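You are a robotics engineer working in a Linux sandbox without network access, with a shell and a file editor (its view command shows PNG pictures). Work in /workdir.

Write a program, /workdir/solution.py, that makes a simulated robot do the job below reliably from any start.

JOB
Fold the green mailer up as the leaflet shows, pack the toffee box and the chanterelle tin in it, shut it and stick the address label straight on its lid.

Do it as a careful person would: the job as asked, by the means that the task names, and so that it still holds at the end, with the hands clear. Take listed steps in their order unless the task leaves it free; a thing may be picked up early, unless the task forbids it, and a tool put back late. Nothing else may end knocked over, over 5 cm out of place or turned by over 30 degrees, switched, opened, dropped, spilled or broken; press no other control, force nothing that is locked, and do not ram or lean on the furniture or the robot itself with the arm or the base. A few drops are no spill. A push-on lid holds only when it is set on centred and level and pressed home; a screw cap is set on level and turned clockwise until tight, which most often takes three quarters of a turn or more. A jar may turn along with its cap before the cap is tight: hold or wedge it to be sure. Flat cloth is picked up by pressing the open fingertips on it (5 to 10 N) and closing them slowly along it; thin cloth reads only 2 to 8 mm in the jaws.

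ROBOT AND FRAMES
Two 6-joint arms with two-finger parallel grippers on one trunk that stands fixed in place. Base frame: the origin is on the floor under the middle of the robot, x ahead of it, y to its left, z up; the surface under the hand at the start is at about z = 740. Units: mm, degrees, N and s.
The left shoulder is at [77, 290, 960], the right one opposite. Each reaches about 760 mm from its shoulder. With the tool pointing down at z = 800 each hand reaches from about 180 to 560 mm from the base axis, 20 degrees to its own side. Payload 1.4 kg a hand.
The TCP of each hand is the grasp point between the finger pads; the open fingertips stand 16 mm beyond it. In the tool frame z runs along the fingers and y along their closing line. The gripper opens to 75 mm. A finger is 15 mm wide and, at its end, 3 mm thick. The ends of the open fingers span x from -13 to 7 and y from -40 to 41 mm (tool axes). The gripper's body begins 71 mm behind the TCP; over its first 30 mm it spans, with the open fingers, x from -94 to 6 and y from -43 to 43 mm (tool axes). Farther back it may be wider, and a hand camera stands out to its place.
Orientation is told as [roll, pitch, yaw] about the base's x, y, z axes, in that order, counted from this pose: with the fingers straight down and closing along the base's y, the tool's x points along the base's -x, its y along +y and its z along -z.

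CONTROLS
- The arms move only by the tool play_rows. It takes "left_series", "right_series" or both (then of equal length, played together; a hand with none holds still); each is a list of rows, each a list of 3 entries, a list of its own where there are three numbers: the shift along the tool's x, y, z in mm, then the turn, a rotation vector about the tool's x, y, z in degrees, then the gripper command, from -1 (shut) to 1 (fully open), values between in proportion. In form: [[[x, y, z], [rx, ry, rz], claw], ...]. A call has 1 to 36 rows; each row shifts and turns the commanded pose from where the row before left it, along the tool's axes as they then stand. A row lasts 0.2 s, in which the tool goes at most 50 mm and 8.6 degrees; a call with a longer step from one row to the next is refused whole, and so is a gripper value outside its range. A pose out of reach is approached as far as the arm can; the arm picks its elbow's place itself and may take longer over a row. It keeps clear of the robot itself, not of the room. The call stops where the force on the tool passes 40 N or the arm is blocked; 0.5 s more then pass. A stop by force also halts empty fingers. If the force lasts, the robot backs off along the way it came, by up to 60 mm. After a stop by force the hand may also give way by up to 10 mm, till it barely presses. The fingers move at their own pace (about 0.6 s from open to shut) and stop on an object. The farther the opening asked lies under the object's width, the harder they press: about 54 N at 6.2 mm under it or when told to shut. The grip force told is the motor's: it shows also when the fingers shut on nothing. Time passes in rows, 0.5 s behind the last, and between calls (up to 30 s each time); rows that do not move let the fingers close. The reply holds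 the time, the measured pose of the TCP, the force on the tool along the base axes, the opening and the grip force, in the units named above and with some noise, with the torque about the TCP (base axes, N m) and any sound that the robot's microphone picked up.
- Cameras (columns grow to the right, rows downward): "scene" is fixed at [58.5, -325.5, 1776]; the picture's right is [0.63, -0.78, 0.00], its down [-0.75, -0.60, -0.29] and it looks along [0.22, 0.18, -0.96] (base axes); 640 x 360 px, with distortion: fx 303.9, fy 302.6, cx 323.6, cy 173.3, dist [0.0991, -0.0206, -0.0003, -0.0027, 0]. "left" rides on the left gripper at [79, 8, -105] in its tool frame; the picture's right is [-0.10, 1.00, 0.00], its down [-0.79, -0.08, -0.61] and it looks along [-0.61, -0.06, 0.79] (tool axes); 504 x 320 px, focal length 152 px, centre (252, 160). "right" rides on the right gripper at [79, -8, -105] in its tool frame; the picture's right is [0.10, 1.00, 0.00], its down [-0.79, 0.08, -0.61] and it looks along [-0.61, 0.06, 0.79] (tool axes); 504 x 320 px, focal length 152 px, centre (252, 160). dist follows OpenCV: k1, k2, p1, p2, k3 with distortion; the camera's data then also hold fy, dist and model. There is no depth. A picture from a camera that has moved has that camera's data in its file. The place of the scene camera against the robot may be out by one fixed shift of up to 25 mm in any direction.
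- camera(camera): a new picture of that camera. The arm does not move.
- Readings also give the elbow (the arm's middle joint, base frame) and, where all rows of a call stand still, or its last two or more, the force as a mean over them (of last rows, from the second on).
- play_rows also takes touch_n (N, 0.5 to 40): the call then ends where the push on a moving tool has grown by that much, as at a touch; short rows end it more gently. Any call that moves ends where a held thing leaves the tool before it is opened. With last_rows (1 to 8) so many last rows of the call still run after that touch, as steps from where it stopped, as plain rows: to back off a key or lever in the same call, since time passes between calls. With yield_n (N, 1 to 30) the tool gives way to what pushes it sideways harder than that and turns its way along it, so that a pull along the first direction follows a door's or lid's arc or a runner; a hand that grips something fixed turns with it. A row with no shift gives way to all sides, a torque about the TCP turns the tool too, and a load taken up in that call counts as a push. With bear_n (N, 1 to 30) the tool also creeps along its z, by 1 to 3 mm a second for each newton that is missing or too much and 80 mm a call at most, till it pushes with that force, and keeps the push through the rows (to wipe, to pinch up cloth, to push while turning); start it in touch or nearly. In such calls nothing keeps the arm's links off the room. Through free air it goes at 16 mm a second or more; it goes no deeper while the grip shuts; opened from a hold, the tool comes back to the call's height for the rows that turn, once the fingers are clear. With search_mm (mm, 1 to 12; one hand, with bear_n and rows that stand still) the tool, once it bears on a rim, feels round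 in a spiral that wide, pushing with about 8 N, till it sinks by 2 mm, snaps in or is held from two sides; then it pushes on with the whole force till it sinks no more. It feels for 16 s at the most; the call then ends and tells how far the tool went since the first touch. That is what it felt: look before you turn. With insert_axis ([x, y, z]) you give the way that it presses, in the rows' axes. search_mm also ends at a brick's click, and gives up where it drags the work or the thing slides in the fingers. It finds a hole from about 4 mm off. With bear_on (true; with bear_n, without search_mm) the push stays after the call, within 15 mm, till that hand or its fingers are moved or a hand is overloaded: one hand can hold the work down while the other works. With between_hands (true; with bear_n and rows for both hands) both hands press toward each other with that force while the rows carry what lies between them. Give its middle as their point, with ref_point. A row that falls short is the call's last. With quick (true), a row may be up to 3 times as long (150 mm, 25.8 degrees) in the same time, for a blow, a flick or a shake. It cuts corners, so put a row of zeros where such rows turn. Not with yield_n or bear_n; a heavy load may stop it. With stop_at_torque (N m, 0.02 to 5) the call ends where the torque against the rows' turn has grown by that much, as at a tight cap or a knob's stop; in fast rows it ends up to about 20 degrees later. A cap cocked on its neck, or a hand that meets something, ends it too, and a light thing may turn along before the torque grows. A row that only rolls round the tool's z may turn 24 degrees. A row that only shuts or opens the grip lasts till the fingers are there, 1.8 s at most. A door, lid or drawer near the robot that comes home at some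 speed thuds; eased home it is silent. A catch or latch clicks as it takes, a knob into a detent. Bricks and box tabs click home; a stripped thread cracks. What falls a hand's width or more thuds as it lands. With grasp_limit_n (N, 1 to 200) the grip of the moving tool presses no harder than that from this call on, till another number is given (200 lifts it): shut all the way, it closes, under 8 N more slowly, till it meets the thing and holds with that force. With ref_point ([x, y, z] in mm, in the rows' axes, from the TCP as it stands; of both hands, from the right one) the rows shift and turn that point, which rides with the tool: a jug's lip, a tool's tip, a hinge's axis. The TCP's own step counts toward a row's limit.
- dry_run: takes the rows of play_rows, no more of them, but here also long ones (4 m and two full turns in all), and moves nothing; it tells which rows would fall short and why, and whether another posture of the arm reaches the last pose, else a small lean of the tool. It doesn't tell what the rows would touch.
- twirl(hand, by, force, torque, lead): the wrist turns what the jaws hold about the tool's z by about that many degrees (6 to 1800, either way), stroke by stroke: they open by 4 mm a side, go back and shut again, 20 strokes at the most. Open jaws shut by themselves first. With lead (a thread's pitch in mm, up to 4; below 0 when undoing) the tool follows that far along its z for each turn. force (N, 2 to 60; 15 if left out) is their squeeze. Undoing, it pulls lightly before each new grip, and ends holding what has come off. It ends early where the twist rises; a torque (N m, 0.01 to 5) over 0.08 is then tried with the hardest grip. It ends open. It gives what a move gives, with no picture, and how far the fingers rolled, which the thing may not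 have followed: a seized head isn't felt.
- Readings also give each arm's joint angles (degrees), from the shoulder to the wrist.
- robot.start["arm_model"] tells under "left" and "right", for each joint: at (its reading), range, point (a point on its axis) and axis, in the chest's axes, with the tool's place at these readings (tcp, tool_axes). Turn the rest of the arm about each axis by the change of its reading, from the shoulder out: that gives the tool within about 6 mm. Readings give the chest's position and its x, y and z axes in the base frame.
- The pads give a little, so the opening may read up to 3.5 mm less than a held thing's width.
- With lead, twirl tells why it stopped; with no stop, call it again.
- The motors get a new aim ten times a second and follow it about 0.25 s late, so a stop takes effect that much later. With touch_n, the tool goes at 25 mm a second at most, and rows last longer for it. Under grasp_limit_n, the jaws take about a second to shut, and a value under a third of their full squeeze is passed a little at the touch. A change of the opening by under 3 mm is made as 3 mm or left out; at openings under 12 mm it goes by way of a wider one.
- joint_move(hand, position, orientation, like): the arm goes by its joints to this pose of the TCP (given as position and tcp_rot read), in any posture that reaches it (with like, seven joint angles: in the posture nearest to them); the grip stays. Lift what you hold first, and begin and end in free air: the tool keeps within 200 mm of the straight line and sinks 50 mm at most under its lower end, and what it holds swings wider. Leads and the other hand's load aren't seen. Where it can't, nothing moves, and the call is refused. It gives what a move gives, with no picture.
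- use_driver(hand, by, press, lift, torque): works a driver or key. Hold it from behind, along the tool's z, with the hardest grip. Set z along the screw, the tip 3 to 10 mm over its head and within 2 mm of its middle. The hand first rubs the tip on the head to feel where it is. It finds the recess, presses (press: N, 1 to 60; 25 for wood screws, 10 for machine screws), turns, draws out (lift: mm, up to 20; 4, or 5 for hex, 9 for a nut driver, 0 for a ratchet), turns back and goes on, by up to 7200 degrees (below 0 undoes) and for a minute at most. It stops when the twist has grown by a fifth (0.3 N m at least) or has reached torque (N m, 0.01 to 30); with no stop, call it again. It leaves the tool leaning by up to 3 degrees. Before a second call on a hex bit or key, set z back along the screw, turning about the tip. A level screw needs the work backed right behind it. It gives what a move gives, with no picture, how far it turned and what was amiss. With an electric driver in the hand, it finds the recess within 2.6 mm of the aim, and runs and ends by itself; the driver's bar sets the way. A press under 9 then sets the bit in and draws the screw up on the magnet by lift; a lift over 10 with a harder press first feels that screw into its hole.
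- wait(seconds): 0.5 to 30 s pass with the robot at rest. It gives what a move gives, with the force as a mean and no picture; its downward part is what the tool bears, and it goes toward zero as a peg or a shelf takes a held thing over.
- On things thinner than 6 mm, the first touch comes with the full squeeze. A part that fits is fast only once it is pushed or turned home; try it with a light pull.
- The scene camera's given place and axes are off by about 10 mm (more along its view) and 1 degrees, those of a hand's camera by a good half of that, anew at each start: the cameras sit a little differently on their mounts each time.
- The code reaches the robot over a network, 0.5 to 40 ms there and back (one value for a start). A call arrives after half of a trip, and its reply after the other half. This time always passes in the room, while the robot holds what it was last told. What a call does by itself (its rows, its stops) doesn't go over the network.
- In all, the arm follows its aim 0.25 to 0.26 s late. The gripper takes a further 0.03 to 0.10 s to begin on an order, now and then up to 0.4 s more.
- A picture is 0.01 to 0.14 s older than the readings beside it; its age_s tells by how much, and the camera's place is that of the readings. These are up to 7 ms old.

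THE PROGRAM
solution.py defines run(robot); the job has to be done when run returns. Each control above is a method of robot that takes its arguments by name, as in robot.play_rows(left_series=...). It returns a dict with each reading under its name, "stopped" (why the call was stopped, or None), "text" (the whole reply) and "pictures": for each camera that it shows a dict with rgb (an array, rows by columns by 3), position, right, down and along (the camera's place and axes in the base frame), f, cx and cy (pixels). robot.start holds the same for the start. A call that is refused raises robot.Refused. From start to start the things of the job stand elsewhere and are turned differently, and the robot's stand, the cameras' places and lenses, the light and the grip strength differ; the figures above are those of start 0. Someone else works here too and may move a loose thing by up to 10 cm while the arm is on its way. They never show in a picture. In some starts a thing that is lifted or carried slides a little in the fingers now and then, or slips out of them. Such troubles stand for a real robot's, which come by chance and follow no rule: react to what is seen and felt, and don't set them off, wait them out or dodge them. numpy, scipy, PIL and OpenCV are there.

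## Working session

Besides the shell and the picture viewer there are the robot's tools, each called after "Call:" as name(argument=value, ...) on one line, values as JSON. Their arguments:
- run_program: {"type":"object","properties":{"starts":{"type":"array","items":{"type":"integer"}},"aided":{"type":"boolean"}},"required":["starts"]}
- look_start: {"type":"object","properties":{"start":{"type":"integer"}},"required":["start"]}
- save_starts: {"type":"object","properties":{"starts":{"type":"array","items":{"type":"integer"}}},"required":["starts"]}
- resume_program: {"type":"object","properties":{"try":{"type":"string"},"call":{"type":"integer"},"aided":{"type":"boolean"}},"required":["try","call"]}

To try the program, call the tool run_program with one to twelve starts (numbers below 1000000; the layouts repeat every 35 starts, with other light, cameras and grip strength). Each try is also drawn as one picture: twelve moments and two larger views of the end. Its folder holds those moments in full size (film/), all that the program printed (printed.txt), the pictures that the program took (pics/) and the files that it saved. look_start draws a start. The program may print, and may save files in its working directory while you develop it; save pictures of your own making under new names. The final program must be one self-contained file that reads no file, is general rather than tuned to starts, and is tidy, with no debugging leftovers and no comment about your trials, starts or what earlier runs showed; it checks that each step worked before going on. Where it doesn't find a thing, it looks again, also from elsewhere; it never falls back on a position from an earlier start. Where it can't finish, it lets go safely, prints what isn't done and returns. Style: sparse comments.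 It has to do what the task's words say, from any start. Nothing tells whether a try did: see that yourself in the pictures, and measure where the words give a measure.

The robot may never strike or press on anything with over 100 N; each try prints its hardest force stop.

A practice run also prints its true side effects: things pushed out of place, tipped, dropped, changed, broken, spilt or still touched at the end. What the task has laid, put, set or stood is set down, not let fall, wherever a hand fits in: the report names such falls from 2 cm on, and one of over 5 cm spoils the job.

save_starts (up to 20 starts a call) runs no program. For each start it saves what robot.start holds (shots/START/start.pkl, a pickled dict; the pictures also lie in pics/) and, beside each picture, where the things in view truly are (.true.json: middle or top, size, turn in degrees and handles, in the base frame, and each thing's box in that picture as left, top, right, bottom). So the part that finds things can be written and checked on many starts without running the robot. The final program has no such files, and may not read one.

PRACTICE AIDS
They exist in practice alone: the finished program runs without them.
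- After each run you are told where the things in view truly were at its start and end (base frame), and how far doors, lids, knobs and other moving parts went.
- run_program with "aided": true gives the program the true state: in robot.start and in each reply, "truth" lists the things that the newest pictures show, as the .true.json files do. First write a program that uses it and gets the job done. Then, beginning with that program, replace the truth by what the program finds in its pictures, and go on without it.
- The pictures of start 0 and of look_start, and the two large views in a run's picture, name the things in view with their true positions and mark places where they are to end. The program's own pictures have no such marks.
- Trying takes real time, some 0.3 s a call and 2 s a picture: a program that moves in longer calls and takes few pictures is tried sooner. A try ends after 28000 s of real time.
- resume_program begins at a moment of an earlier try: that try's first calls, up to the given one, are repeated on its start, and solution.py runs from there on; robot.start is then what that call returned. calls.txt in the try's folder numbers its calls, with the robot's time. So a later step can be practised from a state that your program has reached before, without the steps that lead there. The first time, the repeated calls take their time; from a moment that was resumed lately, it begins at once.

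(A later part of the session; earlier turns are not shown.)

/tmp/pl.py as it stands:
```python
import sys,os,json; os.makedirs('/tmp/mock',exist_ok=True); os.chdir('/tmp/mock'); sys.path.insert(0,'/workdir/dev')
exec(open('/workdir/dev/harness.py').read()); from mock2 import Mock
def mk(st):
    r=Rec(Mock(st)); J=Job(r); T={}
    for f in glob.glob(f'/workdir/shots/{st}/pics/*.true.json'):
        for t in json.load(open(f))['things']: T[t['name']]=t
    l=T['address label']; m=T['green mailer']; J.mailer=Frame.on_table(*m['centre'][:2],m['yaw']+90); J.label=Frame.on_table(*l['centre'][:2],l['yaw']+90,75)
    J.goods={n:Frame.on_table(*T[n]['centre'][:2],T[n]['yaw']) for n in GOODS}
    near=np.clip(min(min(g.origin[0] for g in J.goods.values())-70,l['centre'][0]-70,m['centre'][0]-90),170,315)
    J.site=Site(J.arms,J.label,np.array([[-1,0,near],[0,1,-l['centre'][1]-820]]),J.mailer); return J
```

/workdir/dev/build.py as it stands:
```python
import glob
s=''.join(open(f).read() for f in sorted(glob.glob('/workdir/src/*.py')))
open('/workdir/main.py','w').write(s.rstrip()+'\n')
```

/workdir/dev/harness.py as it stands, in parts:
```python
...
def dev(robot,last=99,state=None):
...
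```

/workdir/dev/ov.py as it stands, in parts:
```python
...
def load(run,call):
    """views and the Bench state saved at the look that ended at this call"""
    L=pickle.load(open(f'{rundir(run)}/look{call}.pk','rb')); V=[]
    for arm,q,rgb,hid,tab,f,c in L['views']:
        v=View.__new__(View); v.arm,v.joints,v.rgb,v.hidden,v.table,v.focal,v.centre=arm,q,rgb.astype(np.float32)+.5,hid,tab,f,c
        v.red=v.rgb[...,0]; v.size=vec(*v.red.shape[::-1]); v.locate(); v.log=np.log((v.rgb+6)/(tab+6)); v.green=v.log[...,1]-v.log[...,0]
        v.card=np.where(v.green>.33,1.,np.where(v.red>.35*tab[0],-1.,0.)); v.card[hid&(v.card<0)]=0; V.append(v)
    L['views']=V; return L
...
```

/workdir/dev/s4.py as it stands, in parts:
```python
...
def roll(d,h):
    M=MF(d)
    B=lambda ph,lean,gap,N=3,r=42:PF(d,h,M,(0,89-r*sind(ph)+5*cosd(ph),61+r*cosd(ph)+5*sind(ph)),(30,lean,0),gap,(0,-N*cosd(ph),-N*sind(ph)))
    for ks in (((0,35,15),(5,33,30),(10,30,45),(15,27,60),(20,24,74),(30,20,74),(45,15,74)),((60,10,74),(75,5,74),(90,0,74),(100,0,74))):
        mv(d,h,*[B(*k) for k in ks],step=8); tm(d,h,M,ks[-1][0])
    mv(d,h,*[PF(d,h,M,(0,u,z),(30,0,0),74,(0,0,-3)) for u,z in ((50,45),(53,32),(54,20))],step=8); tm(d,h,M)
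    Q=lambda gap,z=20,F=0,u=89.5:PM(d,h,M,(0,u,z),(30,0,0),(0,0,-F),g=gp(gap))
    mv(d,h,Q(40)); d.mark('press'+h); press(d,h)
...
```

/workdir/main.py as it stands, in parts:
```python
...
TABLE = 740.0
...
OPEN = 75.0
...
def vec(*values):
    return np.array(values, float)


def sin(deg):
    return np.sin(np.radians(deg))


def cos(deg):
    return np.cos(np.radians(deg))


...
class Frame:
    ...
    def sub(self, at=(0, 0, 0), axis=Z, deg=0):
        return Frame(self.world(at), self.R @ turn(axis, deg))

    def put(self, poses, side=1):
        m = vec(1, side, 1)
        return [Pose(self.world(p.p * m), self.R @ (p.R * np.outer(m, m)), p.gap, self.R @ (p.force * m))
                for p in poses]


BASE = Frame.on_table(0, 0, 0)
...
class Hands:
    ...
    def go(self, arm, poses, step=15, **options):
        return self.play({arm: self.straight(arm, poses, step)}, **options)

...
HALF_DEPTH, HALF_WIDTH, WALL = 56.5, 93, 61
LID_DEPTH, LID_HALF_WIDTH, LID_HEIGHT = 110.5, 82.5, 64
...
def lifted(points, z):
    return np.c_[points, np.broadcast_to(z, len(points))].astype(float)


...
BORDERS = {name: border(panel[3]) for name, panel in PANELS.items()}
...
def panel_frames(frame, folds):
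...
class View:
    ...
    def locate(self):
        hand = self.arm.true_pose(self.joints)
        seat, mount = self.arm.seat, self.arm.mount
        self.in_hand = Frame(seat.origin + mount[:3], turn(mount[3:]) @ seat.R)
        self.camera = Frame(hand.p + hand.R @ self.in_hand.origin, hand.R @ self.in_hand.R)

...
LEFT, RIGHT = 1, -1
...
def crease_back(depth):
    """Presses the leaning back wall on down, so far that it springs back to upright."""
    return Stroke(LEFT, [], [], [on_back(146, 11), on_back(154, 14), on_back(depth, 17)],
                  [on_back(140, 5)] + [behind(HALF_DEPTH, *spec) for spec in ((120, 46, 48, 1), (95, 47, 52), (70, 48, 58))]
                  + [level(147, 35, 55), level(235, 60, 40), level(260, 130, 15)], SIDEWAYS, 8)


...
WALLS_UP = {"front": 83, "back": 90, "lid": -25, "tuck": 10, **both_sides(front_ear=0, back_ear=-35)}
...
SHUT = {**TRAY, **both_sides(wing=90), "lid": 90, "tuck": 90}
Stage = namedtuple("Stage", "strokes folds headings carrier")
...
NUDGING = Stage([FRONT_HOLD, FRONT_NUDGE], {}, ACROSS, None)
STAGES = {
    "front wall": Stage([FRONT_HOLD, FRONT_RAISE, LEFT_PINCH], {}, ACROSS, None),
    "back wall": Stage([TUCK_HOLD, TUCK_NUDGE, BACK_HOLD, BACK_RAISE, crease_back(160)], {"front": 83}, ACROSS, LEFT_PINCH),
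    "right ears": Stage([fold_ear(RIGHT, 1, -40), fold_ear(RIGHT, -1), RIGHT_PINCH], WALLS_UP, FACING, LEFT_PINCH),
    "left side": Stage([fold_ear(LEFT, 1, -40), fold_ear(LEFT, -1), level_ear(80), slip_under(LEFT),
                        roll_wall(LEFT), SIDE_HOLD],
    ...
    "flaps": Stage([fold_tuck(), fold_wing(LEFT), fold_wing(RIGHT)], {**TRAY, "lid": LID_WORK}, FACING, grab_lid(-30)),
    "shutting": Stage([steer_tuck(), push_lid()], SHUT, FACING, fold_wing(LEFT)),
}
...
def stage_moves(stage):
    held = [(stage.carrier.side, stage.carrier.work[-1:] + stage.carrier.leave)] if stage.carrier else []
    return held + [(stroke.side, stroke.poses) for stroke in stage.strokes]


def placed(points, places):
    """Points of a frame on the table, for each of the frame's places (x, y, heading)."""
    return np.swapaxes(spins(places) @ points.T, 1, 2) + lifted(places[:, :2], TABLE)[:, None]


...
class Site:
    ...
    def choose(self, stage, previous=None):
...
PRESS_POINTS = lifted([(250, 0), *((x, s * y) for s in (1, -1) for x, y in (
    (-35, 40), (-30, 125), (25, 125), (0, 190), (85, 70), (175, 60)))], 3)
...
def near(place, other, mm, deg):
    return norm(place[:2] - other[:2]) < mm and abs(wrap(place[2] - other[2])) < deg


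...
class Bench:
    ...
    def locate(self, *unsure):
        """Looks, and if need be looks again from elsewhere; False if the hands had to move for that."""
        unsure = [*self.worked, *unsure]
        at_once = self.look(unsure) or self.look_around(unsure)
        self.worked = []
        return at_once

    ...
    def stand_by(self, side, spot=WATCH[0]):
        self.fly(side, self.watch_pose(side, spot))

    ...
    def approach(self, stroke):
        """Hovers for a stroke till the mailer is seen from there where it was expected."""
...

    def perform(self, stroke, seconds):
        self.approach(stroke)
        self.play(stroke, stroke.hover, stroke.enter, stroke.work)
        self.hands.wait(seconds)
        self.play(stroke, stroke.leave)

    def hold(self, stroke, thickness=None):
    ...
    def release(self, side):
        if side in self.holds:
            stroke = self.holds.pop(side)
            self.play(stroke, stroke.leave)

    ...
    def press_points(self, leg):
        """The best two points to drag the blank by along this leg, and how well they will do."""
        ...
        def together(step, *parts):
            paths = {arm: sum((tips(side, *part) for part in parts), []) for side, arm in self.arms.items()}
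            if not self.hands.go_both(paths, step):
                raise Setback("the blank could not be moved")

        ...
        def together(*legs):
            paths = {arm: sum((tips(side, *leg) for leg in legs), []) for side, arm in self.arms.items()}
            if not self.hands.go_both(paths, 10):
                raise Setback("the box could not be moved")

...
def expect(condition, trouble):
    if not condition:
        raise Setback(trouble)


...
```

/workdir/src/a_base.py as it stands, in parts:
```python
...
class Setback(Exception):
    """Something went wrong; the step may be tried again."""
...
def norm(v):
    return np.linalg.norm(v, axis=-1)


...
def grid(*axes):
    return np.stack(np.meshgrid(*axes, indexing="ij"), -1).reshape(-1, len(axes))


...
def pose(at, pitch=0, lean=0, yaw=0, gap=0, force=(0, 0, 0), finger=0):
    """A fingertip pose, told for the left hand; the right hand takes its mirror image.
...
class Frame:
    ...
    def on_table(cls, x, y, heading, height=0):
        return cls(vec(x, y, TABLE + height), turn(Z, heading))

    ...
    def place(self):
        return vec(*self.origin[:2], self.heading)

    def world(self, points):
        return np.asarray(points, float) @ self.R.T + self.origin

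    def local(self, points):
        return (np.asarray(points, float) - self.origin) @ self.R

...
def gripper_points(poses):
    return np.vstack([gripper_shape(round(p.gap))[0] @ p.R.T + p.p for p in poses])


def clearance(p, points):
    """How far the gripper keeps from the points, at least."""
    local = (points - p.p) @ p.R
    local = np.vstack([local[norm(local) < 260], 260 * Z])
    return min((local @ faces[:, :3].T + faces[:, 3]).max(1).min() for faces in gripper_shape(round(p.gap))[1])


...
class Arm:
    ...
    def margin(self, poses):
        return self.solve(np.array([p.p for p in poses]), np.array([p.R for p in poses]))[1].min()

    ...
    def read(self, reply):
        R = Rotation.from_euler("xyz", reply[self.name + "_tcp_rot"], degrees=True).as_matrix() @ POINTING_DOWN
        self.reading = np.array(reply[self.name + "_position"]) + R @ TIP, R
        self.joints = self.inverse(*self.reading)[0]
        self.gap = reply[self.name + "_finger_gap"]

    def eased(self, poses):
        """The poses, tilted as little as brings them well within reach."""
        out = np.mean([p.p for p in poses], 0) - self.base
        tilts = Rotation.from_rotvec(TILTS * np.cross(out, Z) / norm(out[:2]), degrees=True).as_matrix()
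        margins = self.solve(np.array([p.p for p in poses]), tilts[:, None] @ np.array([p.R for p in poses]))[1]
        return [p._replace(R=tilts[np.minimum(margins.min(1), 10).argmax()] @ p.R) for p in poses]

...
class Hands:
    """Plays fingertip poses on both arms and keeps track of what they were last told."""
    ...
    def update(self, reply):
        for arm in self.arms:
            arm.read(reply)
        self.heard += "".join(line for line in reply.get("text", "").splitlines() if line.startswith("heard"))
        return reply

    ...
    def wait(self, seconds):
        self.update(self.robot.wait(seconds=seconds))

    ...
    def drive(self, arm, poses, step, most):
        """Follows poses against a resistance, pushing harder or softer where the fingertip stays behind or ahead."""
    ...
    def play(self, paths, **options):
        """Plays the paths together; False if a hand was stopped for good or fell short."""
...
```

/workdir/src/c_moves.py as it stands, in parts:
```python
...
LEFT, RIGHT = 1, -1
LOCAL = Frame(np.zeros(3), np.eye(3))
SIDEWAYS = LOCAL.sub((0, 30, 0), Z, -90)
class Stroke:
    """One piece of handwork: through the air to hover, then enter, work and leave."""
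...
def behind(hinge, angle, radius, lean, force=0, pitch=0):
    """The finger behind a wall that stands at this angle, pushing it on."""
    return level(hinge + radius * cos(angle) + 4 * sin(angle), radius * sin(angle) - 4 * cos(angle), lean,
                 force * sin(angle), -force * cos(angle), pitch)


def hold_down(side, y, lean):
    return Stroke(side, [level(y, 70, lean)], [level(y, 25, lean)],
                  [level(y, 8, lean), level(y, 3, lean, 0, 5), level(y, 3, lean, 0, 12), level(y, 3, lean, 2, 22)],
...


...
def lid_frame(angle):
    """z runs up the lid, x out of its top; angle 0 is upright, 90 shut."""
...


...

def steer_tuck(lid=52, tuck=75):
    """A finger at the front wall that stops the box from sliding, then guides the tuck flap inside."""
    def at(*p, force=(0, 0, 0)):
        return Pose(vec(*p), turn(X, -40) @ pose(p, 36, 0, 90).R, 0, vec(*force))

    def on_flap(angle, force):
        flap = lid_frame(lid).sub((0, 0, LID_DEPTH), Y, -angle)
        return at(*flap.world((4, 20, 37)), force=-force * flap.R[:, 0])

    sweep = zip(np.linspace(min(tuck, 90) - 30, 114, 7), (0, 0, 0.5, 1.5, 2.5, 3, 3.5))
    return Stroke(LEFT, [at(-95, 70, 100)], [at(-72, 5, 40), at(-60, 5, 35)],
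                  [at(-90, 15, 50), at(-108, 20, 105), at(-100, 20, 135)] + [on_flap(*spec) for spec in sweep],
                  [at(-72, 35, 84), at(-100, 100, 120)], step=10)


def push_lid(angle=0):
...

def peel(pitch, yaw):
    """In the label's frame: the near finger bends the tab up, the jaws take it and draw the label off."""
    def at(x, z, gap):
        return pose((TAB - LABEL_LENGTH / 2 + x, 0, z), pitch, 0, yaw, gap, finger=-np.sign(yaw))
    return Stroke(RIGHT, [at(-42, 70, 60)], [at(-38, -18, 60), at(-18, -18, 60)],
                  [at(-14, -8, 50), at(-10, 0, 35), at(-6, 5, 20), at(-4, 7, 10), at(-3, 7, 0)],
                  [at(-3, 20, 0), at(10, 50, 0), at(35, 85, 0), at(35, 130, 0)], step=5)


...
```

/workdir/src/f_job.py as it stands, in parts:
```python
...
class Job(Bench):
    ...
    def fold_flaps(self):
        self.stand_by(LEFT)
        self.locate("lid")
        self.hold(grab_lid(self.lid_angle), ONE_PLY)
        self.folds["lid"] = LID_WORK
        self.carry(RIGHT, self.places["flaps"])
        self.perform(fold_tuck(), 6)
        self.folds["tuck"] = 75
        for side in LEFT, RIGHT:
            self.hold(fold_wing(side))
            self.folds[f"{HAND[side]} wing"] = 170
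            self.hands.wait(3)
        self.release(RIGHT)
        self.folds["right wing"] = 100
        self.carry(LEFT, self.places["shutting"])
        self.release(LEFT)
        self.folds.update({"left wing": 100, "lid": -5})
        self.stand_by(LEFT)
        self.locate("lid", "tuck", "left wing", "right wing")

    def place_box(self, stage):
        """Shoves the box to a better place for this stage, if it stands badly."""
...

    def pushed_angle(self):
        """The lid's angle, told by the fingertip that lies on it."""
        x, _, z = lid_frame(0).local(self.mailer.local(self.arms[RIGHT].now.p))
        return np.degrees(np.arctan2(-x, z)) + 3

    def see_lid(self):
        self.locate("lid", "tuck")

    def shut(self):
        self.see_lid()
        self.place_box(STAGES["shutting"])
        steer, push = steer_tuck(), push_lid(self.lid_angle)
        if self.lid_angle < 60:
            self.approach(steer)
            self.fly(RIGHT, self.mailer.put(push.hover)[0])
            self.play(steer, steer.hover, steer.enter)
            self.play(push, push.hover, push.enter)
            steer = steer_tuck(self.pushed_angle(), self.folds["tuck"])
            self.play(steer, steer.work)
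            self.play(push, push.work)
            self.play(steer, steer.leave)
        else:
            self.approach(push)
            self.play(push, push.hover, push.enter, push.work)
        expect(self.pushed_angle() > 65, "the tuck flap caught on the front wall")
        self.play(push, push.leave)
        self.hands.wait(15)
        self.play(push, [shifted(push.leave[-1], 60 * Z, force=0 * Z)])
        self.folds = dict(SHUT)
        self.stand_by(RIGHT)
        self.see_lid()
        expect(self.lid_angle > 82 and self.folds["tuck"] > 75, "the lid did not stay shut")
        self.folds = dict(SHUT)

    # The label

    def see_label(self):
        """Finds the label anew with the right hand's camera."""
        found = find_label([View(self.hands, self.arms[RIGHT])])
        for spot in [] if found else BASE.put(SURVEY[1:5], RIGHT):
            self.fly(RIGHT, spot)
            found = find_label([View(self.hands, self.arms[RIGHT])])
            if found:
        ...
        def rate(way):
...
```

```bash
cd /workdir; python3 - <<'E'
import sys; sys.path.insert(0,'/tmp'); from sub import sub
sub('c','''            (45, 74), (34, 74), (30, 74), (29, 55), (28, 40), (27, 30), (25, 23), (23, 18), (22, 0))],
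        [pose((0, 89.5, 12), 30, gap=40), pose((-10, 89.5, 85), 25, gap=40)], step=8)


def draw_down(side):
    """The lightly shut jaws slide down the double wall and draw the inner one to its slots."""
    return Stroke(side, [], [], [pose((0, 89.5, z), 30, force=(0, 0, -down)) for z, down in (
        (21, 8), (19, 14), (16, 18), (13, 18), (10, 18), (9, 18))], step=4)
''','''            (45, 74), (32, 74), (24, 74), (23, 55), (22, 40), (21, 30), (19, 23), (16, 18), (13, 14), (10, 0))],
        [pose((0, 89.5, 12), 30, gap=40), pose((-10, 89.5, 85), 25, gap=40)], step=8)
''')
sub('f','''        self.play(roll, roll.work[:-1])
        self.hands.go(arm, self.mailer.put(roll.work[-1:]), grasp_limit_n=12)
        self.hands.wait(1)
        self.hands.drive(arm, self.mailer.put(draw_down(side).work), 4, 12)
        self.hands.go(arm, self.mailer.put(roll.leave[:1]), grasp_limit_n=200)
        self.hands.go(holder, [held], 5)
        self.play(roll, roll.leave)
''','''        self.play(roll, roll.work)
        self.hands.wait(1)
        self.hands.go(holder, [held], 5)
        self.play(roll, roll.leave)
''')
E
python3 dev/build.py; sed -n '/^BACK_RAISE/,/^def pinch_front/p' /tmp/src_081/c_moves.py; sed -n 1,70p dev/s6.py | cut -c1-220
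python3 - <<'E'
import sys; sys.path.insert(0,'/workdir'); from main import *
np.set_printoptions(precision=0,suppress=True)
for hy,hl in ((12,15),(18,18),(22,20)):
  h=hold_down(RIGHT,hy,hl).work[-1]; hp=gripper_points([h])
  fw=lifted(grid([-64],np.arange(-90,91,10)),61)
  print('holder',hy,hl,'front wall clearance',round(clearance(h,fw),1))
  for r,lean in ((46,45),(50,50),(50,55),(55,55),(55,60)):
    o=[]
    for a in (120,135,150,163):
        p=SIDEWAYS.put([behind(HALF_DEPTH,a,r,lean)])[0]
        o.append(min(clearance(p,hp),clearance(h,gripper_points([p]))))
    print('  ',r,lean,np.array(o), 'low',round(gripper_points([p])[:,2].min()))
E
```

```text
BACK_RAISE = Stroke(
    LEFT, [level(297, 40, 35)], [level(297, 15, 35), level(286.5, 2, 35), level(270.5, 2, 35)],
    [behind(HALF_DEPTH, *spec) for spec in (
        (15, 210, 35, 1), (30, 205, 45, 1), (45, 200, 60, 1), (60, 185, 63, 1), (72, 130, 63, 2), (78, 80, 58, 3),
        (85, 46, 55, 5), (105, 44, 50, 7), (120, 44, 48, 9), (135, 44, 45, 11), (146, 44, 45, 13),
        (155, 44, 45, 16), (162, 44, 45, 19))],
    [behind(HALF_DEPTH, *spec) for spec in ((140, 46, 45, 6), (120, 48, 48, 3), (95, 48, 52), (70, 48, 58))]
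    + [level(147, 35, 55), level(235, 60, 40), level(260, 130, 15)], SIDEWAYS, 15)


def pinch_front(side, lean):
exec(open('/workdir/dev/s5.py').read())
def thing(d,n): return [t for t in d.last['truth'] if t['name']==n][0]
def pack(d,M,name,z):
    h='left'; d.pic('scene'); t=thing(d,name); c=V(*t['centre']); best=None
    for tilt in(0,10,20,30,40):
        for yaw in(t['yaw'],t['yaw']+180,t['yaw']-180):
            R=rpy([0,-tilt,yaw]); m=min(d.kin[h].ik(c+V(0,0,dz)-R@TIP,R)[1] for dz in(0,70))
            if m>8 and best is None: best=tilt,R
    tilt,R=best; print(name,tilt,to_rpy(R)); at=V(c[0],c[1],745)
    d.jgo(h,*W(d,h,at+V(0,0,70),R,g=1)); mv(d,h,W(d,h,at,R,g=1),step=20); d.play({h:[W(d,h,at,R)]},grasp_limit_n=20); print('gap',d.last['left_finger_gap'])
    mv(d,h,W(d,h,at+V(0,0,100),R)); o=(0,tilt,90)
    d.play({h:d.jpath(h,*PM(d,h,M,(-10,220,105),o))}); mv(d,h,PM(d,h,M,(0,0,90),o)); print('F',d.F(h)); mv(d,h,PM(d,h,M,(0,0,z+15),o),step=20); mv(d,h,PM(d,h,M,(0,0,z+5),o,(0,0,-2)),step=5)
    g=gp(t['size'][1]+10); mv(d,h,(*d.cmd[h][:2],g)); mv(d,h,PM(d,h,M,(0,0,90),o,g=g),PM(d,h,M,(-10,220,105),o,g=g),step=20); d.play({h:[(*d.cmd[h],g)]},grasp_limit_n=200); d.pic('scene'); print(thing(d,name),d.ang())
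def fold(d,h,L,S,phis,N,o):
    mv(d,h,*[PF(d,h,L,S(p)[0],o,S(p)[2],np.interp(p,[-10,15,100,130],[0,N,N,N*.7])*S(p)[1]) for p in phis],step=10); tm(d,h,L,'fold')
def tuck(d,h,L):
    o=(5,12,90); r=40
    S=lambda ph,r=r,off=4:(V(-r*sind(ph)+off*cosd(ph),20,110.5+r*cosd(ph)+off*sind(ph)),V(-cosd(ph),0,-sind(ph)),GAP(ph,r))
    d.play({h:d.jpath(h,*PF(d,h,L,(30,30,180),o,60))})
    fold(d,h,L,S,range(-30,136,15),7.5,o)
    mv(d,h,PM(d,h,L,(-8,20,80),o,g=gp(28)),PM(d,h,L,(-1.5,20,76),o),step=6); d.wait(6); tm(d,h,L,'flat')
    B=lambda ph,r=r,N=0:PF(d,h,L,S(ph,r)[0],o,60,N*S(ph)[1])
    mv(d,h,PM(d,h,L,(-1.5,20,78),o,g=gp(60))); mv(d,h,B(120,r,1),B(90),B(60,50),PF(d,h,L,(-20,60,170),o,60),step=12); tm(d,h,L,'off')
def wing(d,h,L):
    def S(ph,off=4):
        r=np.interp(ph,[70,130],[38,28]); return V(-r*sind(ph)+off*cosd(ph),82.5+r*cosd(ph)+off*sind(ph),43),V(-cosd(ph),-sind(ph),0),GAP(ph,r)
    d.play({h:d.jpath(h,*PF(d,h,L,(40,160,70),SIDE,50))}); mv(d,h,PF(d,h,L,(38,118,43),SIDE,50),step=15)
    fold(d,h,L,S,range(-15,136,15),5,SIDE)
    mv(d,h,PM(d,h,L,(-6,60,43),SIDE,g=gp(24)),PM(d,h,L,(-1.5,57,43),SIDE),step=6); d.wait(3); tm(d,h,L,'flat')
def flaps(d):
    M=MF(d); l=-25; h='right'; H='left'
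    mv(d,H,PM(d,H,M,(-60,150,200),(20,10,45),g=gp(40)))
    grab(d,h,M,l); M=MF(d); swing(d,h,M,l,15); M=MF(d); L=LF(M,15); mv(d,h,PM(d,h,L,(0,68,42),SIDE,(0,0,-8))); d.mark('held')
    tuck(d,H,L); wing(d,H,L); mv(d,H,PM(d,H,L,(-1.5,57,43),SIDE,(0,0,-8)))
    mv(d,h,PM(d,h,L,(0,68,42),SIDE,g=gp(40))); mv(d,h,PM(d,h,L,(0,165,80),SIDE,g=gp(40)),step=15); tm(d,H,L)
    wing(d,h,L); unwing(d,h,L); unwing(d,H,L); d.pic('scene','flaps'); d.mark('flaps')
def shut(d):
    M=MF(d); H='left'; h='right'
    G=lambda v,u,z,pitch=0,N=0:W(d,H,M.P(v,u,z),M.R@rot([1,0,0],-40)@ori(H,36,0,90),M.R@V(N,0,0))
    A=lambda l,N:(lambda L:W(d,h,L.P(7,0,np.interp(l,[20,55,70,85],[85,65,65,85])),M.R@ori(h,0,50,15),L.R@V(-N,0,0)))(LF(M,l))
    d.play({H:d.jpath(H,*G(-95,70,100)),h:d.jpath(h,*PM(d,h,M,(95,130,170),(15,45,0)))}); mv(d,H,G(-72,5,40),G(-60,5,35),step=15); tm(d,H,M,'stop')
    mv(d,h,A(-15,0),step=20)
    for l in(10,30,45,57): mv(d,h,A(l,4),step=10); tm(d,h,M,l)
    mv(d,H,G(-68,10,55),G(-64,20,84),step=10); tm(d,H,M,'up'); mv(d,H,G(-47,20,82),step=10); tm(d,H,M,'in')
    for l in(62,67): mv(d,h,A(l,4),step=10); tm(d,h,M,l)
    print(between(d.meas(H),d.meas(h),0,0)); d.pic('scene','in')
    mv(d,H,G(-70,35,84,28),G(-100,100,120),step=10); tm(d,h,M,'out')
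    for l in(78,85,90): mv(d,h,A(l,3),step=10); tm(d,h,M,l)
    mv(d,h,A(90,12),step=5); d.wait(3); tm(d,h,M); mv(d,h,up(d,h,100),step=10); mv(d,H,PM(d,H,M,(-85,140,120),(15,45,90))); d.wait(10); d.pic('scene','shut'); tm(d,h,M); d.mark('shut')
holder 12 15 front wall clearance 6.6
   46 45 [30. 26. 21. 18.] low 16
   50 50 [30. 28. 19. 17.] low 17
   50 55 [31. 28. 18. 18.] low 16
   55 55 [30. 23. 15. 13.] low 18
   55 60 [32. 22. 16. 13.] low 17
holder 18 18 front wall clearance 0.4
   46 45 [37. 32. 26. 23.] low 16
   50 50 [38. 34. 24. 22.] low 17
   50 55 [40. 33. 23. 22.] low 16
   55 55 [36. 28. 21. 18.] low 18
   55 60 [37. 29. 23. 17.] low 17
holder 22 20 front wall clearance -0.1
   46 45 [42. 35. 29. 26.] low 16
   50 50 [42. 38. 28. 26.] low 17
   50 55 [45. 36. 27. 24.] low 16
   55 55 [40. 32. 25. 21.] low 18
   55 60 [42. 34. 27. 21.] low 17
```

```bash
cd /workdir; python3 - <<'E'
import sys; sys.path.insert(0,'/tmp'); from sub import sub
sub('e','''        """A fingertip on a point of the blank, at each of these places of it."""
        poses = [pose(p + height * Z, np.interp(p[0], [220, 360], [-25, 5]), force=(0, 0, -down))
                 for p in placed(point[None], places)[:, 0]]
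        return [self.arms[side].eased([p])[0] for p in poses]
''','''        """A fingertip on a point of the blank, at each of these places of it; leaning, it presses softly."""
        tips = (placed(point[None], places)[:, 0] + (height - TABLE) * Z) * (1, side, 1)
        ways = np.diff(tips, axis=0, prepend=tips[:1])
        poses = [pose(p, np.interp(p[0], [220, 360], [-25, 5]), 35, force=down * (SLIDING * way / (norm(way) + 1) - Z))
                 for p, way in zip(tips, ways)]
        return [self.arms[side].eased([p])[0] for p in BASE.put(poses, side)]
''')
sub('e','''        ys = placed(PRESS_POINTS, places)[..., 1]
        apart = (ys[:, :, None] - ys[:, None]).min(0)
        score = np.minimum(np.minimum.outer(left, right), apart - 160) + apart / 100
''','''        ys = placed(PRESS_POINTS, places)[..., 1]
        abreast, apart = (ys[:, :, None] - ys[:, None]).min(0), norm(PRESS_POINTS[:, None] - PRESS_POINTS)
        score = np.minimum(np.minimum.outer(left, right), np.minimum(abreast - 100, (apart - 170) / 4)) + apart / 100
''')
sub('e','''            together(8, (leg[:1], 12), (leg[:1], 0), (leg[:1], 0, 12))
            self.mailer = Frame.on_table(*leg[len(leg) // 2])
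            together(12, (leg, 0, 12))
            self.mailer = Frame.on_table(*leg[-1])
            together(12, (leg[-1:], 0, 8), (leg[-1:], 0, 4), (leg[-1:], 0), (leg[-1:], 8), (leg[-1:], 70))
''','''            together(8, (leg[:1], 12), (leg[:1], 0), (leg[:1], 0, 8))
            self.mailer = Frame.on_table(*leg[len(leg) // 2])
            together(15, (leg, 0, 8))
            self.mailer = Frame.on_table(*leg[-1])
            together(12, (leg[-1:], 0, 4), (leg[-1:], 0), (leg[-1:], 8), (leg[-1:], 70))
''')
sub('e','''FEEDER = block''','''SLIDING = 0.4  # friction of card on the table
FEEDER = block''')
sub('c','''BACK_HOLD = hold_down(RIGHT, 12, 15)


def on_back(angle, down):
    return behind(HALF_DEPTH, angle, 46, 45)._replace(force=vec(0, -1.5, -down))


''','''BACK_HOLD = hold_down(RIGHT, 19, 19)
''')
sub('c','''        (85, 48, 55, 5), (105, 46, 50, 7), (120, 46, 48, 8), (135, 46, 45, 9))] + [on_back(138, 10)], [], SIDEWAYS, 15)
''','''        (85, 50, 55, 5), (100, 50, 53, 6))], [], SIDEWAYS, 15)
''')
sub('c','''    return Stroke(LEFT, [], [], [on_back(146, 11), on_back(154, 14), on_back(depth, 17)],
                  [on_back(140, 5)] + [behind(HALF_DEPTH, *spec) for spec in ((120, 46, 48, 1), (95, 47, 52), (70, 48, 58))]
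''','''    pressing = zip((112, 124, 135, 145, 153, depth - 3, depth, depth, depth), (7, 9, 11, 13, 15, 17, 18, 18, 18))
    return Stroke(LEFT, [], [], [behind(HALF_DEPTH, angle, 50, 50, force) for angle, force in pressing],
                  [behind(HALF_DEPTH, *spec) for spec in ((140, 50, 50, 6), (120, 50, 50, 2), (95, 50, 52), (70, 50, 58))]
''')
sub('f','''        self.folds.update(back=135, lid=-48)
        self.release(RIGHT)
        self.stand_by(RIGHT)
        crease = crease_back(self.crease_depth)
        self.play(crease, crease.work)
        self.hands.wait(10)
        self.play(crease, crease.leave)
        self.folds = {**WALLS_UP, "front": self.folds["front"]}
        self.locate()
''','''        self.folds = {**WALLS_UP, "front": self.folds["front"]}
        crease = crease_back(self.crease_depth)
        expect(self.hands.drive(self.arms[LEFT], self.mailer.put(crease.work), 8, 10), "the left hand was stopped")
        self.hands.wait(10)
        self.play(crease, crease.leave)
        self.release(RIGHT)
        self.stand_by(RIGHT)
        self.locate()
''')
sub('d','"lid": -25','"lid": -35')
E
python3 dev/build.py; rm -f /tmp/mock/plan*.pk; cat > /tmp/drag.py <<'E'
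# offline: legs and scores of the drag for each layout
exec(open('/tmp/pl.py').read())
for st in map(int,sys.argv[1:]):
    J=mk(st); f=f'/tmp/mock/nud{st}.pk'
    if os.path.exists(f): goal=pickle.load(open(f,'rb'))
    else:
        p=J.site.choose(STAGES['front wall']); goal=J.site.choose(NUDGING,p); pickle.dump(goal,open(f,'wb'))
    o=f'{st} {J.mailer.place.round()} -> {goal}:'
    for _ in range(6):
        if near(J.mailer.place,goal,14,5): break
        route=J.site.route(J.mailer.place,goal,{},[])
        spun=np.abs(route[:,2]-route[0,2]); legs=[route[spun<=m] for m in (105,85,65,45,20)]
        options=[(*J.press_points(leg),leg) for leg in {len(l):l for l in legs}.values()]
        s,pts,leg=max(options,key=lambda o:min(o[0],8)+abs(o[2][-1,2]-route[0,2])/20)
        o+=f' [{s:.0f} {leg[-1,2]-leg[0,2]:.0f}deg n{len(leg)} d{norm(pts[1]-pts[-1]):.0f}]'
        J.mailer=Frame.on_table(*leg[-1])
    print(o,flush=True)
E
(timeout 500 python3 /tmp/drag.py $(seq 0 2 34) > /tmp/d0.txt 2>&1 &) ; timeout 500 python3 /tmp/drag.py $(seq 1 2 33) > /tmp/d1.txt 2>&1; sleep 15; cat /tmp/d0.txt /tmp/d1.txt
```

```text
0 [315. -50.   2.] -> [374. -80.  90.]: [18 88deg n19 d276]
2 [ 548.  -29. -150.] -> [386. -65.  90.]: [16 -103deg n19 d316] [18 -17deg n9 d314]
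4 [455.  11. -15.] -> [410. -50.  90.]: [13 105deg n19 d276]
6 [507. 142. -74.] -> [386.  40.  90.]: [11 100deg n18 d204] [18 64deg n19 d307]
8 [393.  36. -40.] -> [386. -65.  90.]: [11 100deg n20 d204] [18 30deg n12 d314]
10 [448.  16. -89.] -> [410. -50.  90.]: [18 101deg n19 d314] [18 78deg n19 d314]
12 [ 516.  137. -105.] -> [386. -65.  90.]: [18 -100deg n23 d256] [17 -65deg n20 d233]
14 [463.  39.  77.] -> [386.  40.  90.]: [18 13deg n7 d307]
16 [571.   8. 174.] -> [410. -35.  90.]: [17 -84deg n16 d233]
18 [512. 132. 152.] -> [410. -50.  90.]: [17 -62deg n12 d233]
20 [ 407. -102.   90.] -> [386.  -5.  90.]: [18 0deg n8 d307]
22 [460. -41.   3.] -> [386. -65.  90.]: [18 87deg n16 d305]
24 [354. -96.  -2.] -> [386. -65.  90.]: [18 92deg n17 d276]
26 [401.  37. -65.] -> [386. -35.  90.]: [11 101deg n21 d204] [18 54deg n10 d307]
28 [390.  -7.   5.] -> [386. -65.  90.]: [9 85deg n21 d257]
30 [368. -82.  -7.] -> [386. -65.  90.]: [18 97deg n18 d276]
32 [478.  23. 109.] -> [398. -20.  90.]: [18 -19deg n11 d307]
34 [423. 106.  16.] -> [410. -50.  90.]: [9 74deg n23 d257]
1 [400.  17. 104.] -> [386. -65.  90.]: [18 -14deg n7 d307]
3 [444. -81.  23.] -> [410. -50.  90.]: [18 67deg n13 d307]
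5 [397.   9. -55.] -> [398. -35.  90.]: [11 81deg n17 d204] [18 64deg n16 d307]
7 [ 465. -100.    4.] -> [410. -50.  90.]: [13 86deg n16 d276]
9 [406. 167.  32.] -> [386.  10.  90.]: [18 58deg n11 d314]
11 [368. -53. -80.] -> [374. -80.  90.]: [17 100deg n20 d238] [18 70deg n13 d276]
13 [358. -89.  15.] -> [386. -65.  90.]: [18 75deg n14 d276]
15 [386. 220. 132.] -> [386.  40.  90.]: [17 -16deg n10 d233] [17 -26deg n7 d233]
17 [ 432.  -74. -152.] -> [398. -50.  90.]: [13 -100deg n22 d316] [18 -18deg n9 d314]
19 [389.  52. -26.] -> [386. -65.  90.]: [18 104deg n19 d305] [18 12deg n3 d314]
21 [ 396.   48. -177.] -> [350.  55.  90.]: [17 -64deg n15 d256] [17 -29deg n6 d233]
23 [ 393. -118.  -14.] -> [386. -65.  90.]: [11 40deg n8 d204] [18 64deg n19 d288]
25 [322. 131. -68.] -> [374.  10.  90.]: [11 99deg n18 d204] [18 59deg n11 d276]
27 [511.  55. 131.] -> [386. -35.  90.]: [18 -41deg n8 d307]
29 [415. 198. -40.] -> [398.  25.  90.]: [11 100deg n22 d204] [18 30deg n12 d307]
31 [401. 155. -15.] -> [398. -35.  90.]: [17 82deg n15 d238] [18 23deg n15 d288]
33 [416. -94.  11.] -> [398. -65.  90.]: [18 79deg n21 d307]
```

```bash
cd /workdir; python3 - <<'E'
import sys,re; sys.path.insert(0,'/tmp'); from sub import sub
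s=open('src/c_moves.py').read(); a=s.index('def steer_tuck'); b=s.index('def peel')
new='''def on_ridge(z, down=0):
    return pose((-10, 89.5 + max(z - 70, 0), z), 10, 45, force=(0, 0, -down))


RIDGE_HOLD = Stroke(LEFT, [on_ridge(110)], [on_ridge(70), on_ridge(65)], [on_ridge(65, down) for down in (5, 12, 24)],
                    [on_ridge(65, 8), on_ridge(65), on_ridge(110)], step=6)


def tuck_in(lid, tuck):
    """One finger draws the lid down by its flap and bends that past the front wall; the other backs the lid."""
    def at(lid, tuck, slack, push=0, pull=0, above=0):
        flap, pitch = lid_frame(lid).sub((0, 0, LID_DEPTH), Y, -tuck), max(lid - 32, 8)
        gap = (33 * sin(tuck) + 3) / cos(lid - pitch) + slack
        return pose(flap.world((2.5 + above, -15, 33)), pitch, 20, 90, gap, flap.R @ (-push, 0, pull), finger=-1)

    closing = [at(angle, 86, 12, 4, 0.5) for angle in np.arange(lid + 3, 46, 7)]
    return Stroke(RIGHT, [at(lid, tuck, 20, above=40)], [at(lid, tuck, 20, above=10)] + closing,
                  [at(*spec) for spec in ((48, 90, 10, 4.5, 0), (49, 100, 5, 5, 1), (50, 110, 2, 5.5, 2), (52, 116, 0, 5.5, 3),
                                          (56, 116, 0, 5.5, 3), (62, 116, 0, 5.5, 3), (68, 115, 0, 5.5, 3))], step=8)


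def press_lid():
    """The rear finger takes the lid on down while the front one passes outside the box."""
    def at(lid, pitch, gap, force, above=0):
        frame = lid_frame(lid)
        return pose(frame.world((2.5 + above, -15, 76)), pitch, 20, 90, gap, -force * frame.R[:, 0], finger=1)

    return Stroke(RIGHT, [at(70, 15, OPEN, 0, 45)], [at(70, 15, OPEN, 0, 10)],
                  [at(*spec) for spec in ((71, 25, 42, 5), (74, 15, 52, 6), (77, 15, 70, 7), (84, 15, 70, 9),
                                          (90, 15, 70, 11), (90, 15, 70, 18))],
                  [at(90, 15, 70, 0), at(90, 15, 70, 0, 60)], step=6)


'''
open('src/c_moves.py','w').write(s[:a]+new+s[b:])
sub('d','Stage([steer_tuck(), push_lid()], SHUT','Stage([RIDGE_HOLD, tuck_in(0, 70), press_lid()], SHUT')
s=open('src/f_job.py').read(); a=s.index('    def pushed_angle'); b=s.index('    # The label')
new='''    def see_lid(self):
        self.locate("lid", "tuck")

    def shut(self):
        self.see_lid()
        self.place_box(STAGES["shutting"])
        self.hold(RIDGE_HOLD)
        press = press_lid()
        if self.lid_angle < 68:
            self.approach(tuck_in(self.lid_angle, 70))
            tuck = tuck_in(self.lid_angle, 70)
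            self.play(tuck, tuck.hover, tuck.enter)
            self.drive(tuck, 4)
        else:
            self.approach(press)
            self.play(press, press.hover, press.enter)
        self.play(press, press.work)
        self.hands.wait(15)
        self.play(press, press.leave)
        self.folds = dict(SHUT)
        self.release(LEFT)
        self.stand_by(RIGHT)
        self.see_lid()
        expect(self.lid_angle > 82 and self.folds["tuck"] > 75, "the lid did not stay shut")
        self.folds = dict(SHUT)

'''
open('src/f_job.py','w').write(s[:a]+new+s[b:])
sub('e','''    def perform(self, stroke, seconds):''','''    def drive(self, stroke, most):
        arm = self.arms[stroke.side]
        if not self.hands.drive(arm, self.mailer.put(stroke.work), stroke.step, most):
            raise Setback(f"the {arm.name} hand was stopped")

    def perform(self, stroke, seconds):''')
sub('f','''        expect(self.hands.drive(self.arms[LEFT], self.mailer.put(crease.work), 8, 10), "the left hand was stopped")
''','''        self.drive(crease, 10)
''')
E
python3 dev/build.py; python3 - <<'E'
exec(open('/tmp/pl.py').read())
J=mk(33)
t=tuck_in(0,70); pl=press_lid(); hp=gripper_points(RIDGE_HOLD.work[-1:])
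for p in t.poses+pl.work:
    fr=p.p+p.gap/2*p.R[:,1]; re=p.p-p.gap/2*p.R[:,1]; l=lid_frame(0).local(re)
    print('front',fr.round(),'rear',re.round(),'r',round(np.hypot(l[0],l[2])),'gap',round(p.gap),'F',p.force.round(1),'clr',round(clearance(p,hp)),
      [round(J.arms[RIGHT].margin(Frame.on_table(*pl_).put([p]))) for pl_ in ((392,-78,-6),(385,40,0),(400,-100,-15))])
for lid in (0,20,50,90): print(lid,round(clearance(RIDGE_HOLD.work[-1],np.vstack([f.world(lifted(BORDERS[n][0],0)) for n,f in panel_frames(LOCAL,{**SHUT,'lid':lid}).items() if n in('lid','tuck','left wing')])),1))
print([round(J.arms[LEFT].margin(Frame.on_table(*pl_).put(RIDGE_HOLD.poses))) for pl_ in ((392,-78,-6),(385,40,0),(400,-100,-15))])
pl_=J.site.choose(STAGES['shutting']._replace(carrier=None)); print(pl_, J.site.rate(stage_moves(STAGES['shutting']),SHUT,np.array([pl_,(392,-78,-6)])))
E
```

```text
front [ 40.  15. 224.] rear [ 94.  14. 231.] r 173 gap 54 F [0. 0. 0.] clr 109 [21, -4, 24]
front [ 30.  15. 196.] rear [ 84.  14. 203.] r 143 gap 54 F [0. 0. 0.] clr 100 [29, 7, 31]
front [ 18.  15. 176.] rear [ 65.  14. 182.] r 120 gap 48 F [-0.6  0.  -4. ] clr 93 [36, 16, 37]
front [  4.  15. 170.] rear [ 52.  14. 177.] r 114 gap 48 F [-0.1  0.  -4. ] clr 89 [38, 22, 40]
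front [ -9.  15. 163.] rear [ 39.  14. 170.] r 108 gap 48 F [ 0.4  0.  -4. ] clr 87 [41, 27, 42]
front [-20.  15. 155.] rear [ 29.  14. 161.] r 102 gap 49 F [ 0.9  0.  -3.9] clr 85 [43, 33, 45]
front [-31.  15. 144.] rear [ 20.  14. 151.] r 96 gap 51 F [ 1.4  0.  -3.8] clr 82 [46, 38, 48]
front [-40.  15. 133.] rear [ 13.  14. 140.] r 89 gap 53 F [ 1.8  0.  -3.6] clr 78 [49, 43, 51]
front [-48.  15. 121.] rear [  5.  13. 132.] r 87 gap 54 F [ 2.2  0.  -3.3] clr 69 [57, 51, 58]
front [-50.  15. 114.] rear [  1.  13. 127.] r 85 gap 52 F [ 3.3  0.  -3. ] clr 65 [60, 56, 60]
front [-46.  15. 108.] rear [ -1.  13. 121.] r 82 gap 47 F [ 3.8  0.  -3.4] clr 61 [59, 58, 59]
front [-42.  15. 103.] rear [ -2.  13. 116.] r 79 gap 42 F [ 4.5  0.  -3.8] clr 56 [57, 60, 58]
front [-40.  15.  99.] rear [ -4.  13. 111.] r 77 gap 39 F [ 4.8  0.  -4.1] clr 51 [55, 62, 56]
front [-42.  15.  92.] rear [ -7.  12. 107.] r 77 gap 39 F [ 5.   0.  -3.7] clr 42 [51, 68, 52]
front [-45.  15.  81.] rear [-11.  12. 100.] r 77 gap 39 F [ 5.4  0.  -3.2] clr 30 [46, 68, 48]
front [-47.  15.  71.] rear [-15.  12.  93.] r 77 gap 39 F [ 5.6  0.  -2.7] clr 18 [42, 64, 44]
front [-53.  18.  73.] rear [-15.  15.  90.] r 76 gap 42 F [-1.6  0.  -4.7] clr 29 [48, 70, 50]
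front [-66.  17.  73.] rear [-16.  15.  86.] r 76 gap 52 F [-1.7  0.  -5.8] clr 36 [54, 64, 54]
front [-85.  18.  65.] rear [-17.  15.  82.] r 76 gap 70 F [-1.6  0.  -6.8] clr 34 [51, 65, 52]
front [-87.  18.  56.] rear [-19.  15.  73.] r 76 gap 70 F [-0.9  0.  -9. ] clr 27 [50, 67, 51]
front [-87.  18.  48.] rear [-20.  15.  65.] r 76 gap 70 F [ -0.   0. -11.] clr 21 [50, 69, 50]
front [-87.  18.  48.] rear [-20.  15.  65.] r 76 gap 70 F [ -0.   0. -18.] clr 21 [50, 69, 50]
0 16.7
20 10.6
50 6.8
90 4.6
[47, 43, 45]
[398. -95.   0.] [40. 40.]
```

```bash
cd /workdir; sed -i 's/flap.world((2.5 + above, -15, 33)), pitch, 20, 90/flap.world((2.5 + above, -5, 33)), pitch, 27, 90/; s/frame.world((2.5 + above, -15, 76)), pitch, 20, 90/frame.world((2.5 + above, -5, 76)), pitch, 27, 90/' src/c_moves.py; python3 dev/build.py; rm -f /tmp/mock/plan*.pk; timeout 500 python3 /tmp/dry.py 26 2>&1 | tail -12
cat > solution.py <<'E'
exec(open('/workdir/dev/harness.py').read())
main.ATTEMPTS=2
def run(robot): dev(robot,99)
E
```

```text
   slide tof [376. 330.] [465. 360.]
   slide cha [258. 207.] [300. 360.]
   shove [386. -20.   0.] [386. -80.  15.]
26 near 188: 1@9/2s 2@29/4s 3@53/0s 4@65/1s 5@78/0s 6@89/0s 7@104/0s 8@116/0s 9@127/0s 10@148/0s 11@164/0s 12@179/1s 13@187/0s [(386, -35, 90), (386, -35, 90), (386, -35, 90), (398, 10, 10)] [40, 40, 40, 40, 40, 40, 40, 40, 40] (25, -90) legs [21, 10, 9] rows 2058
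```

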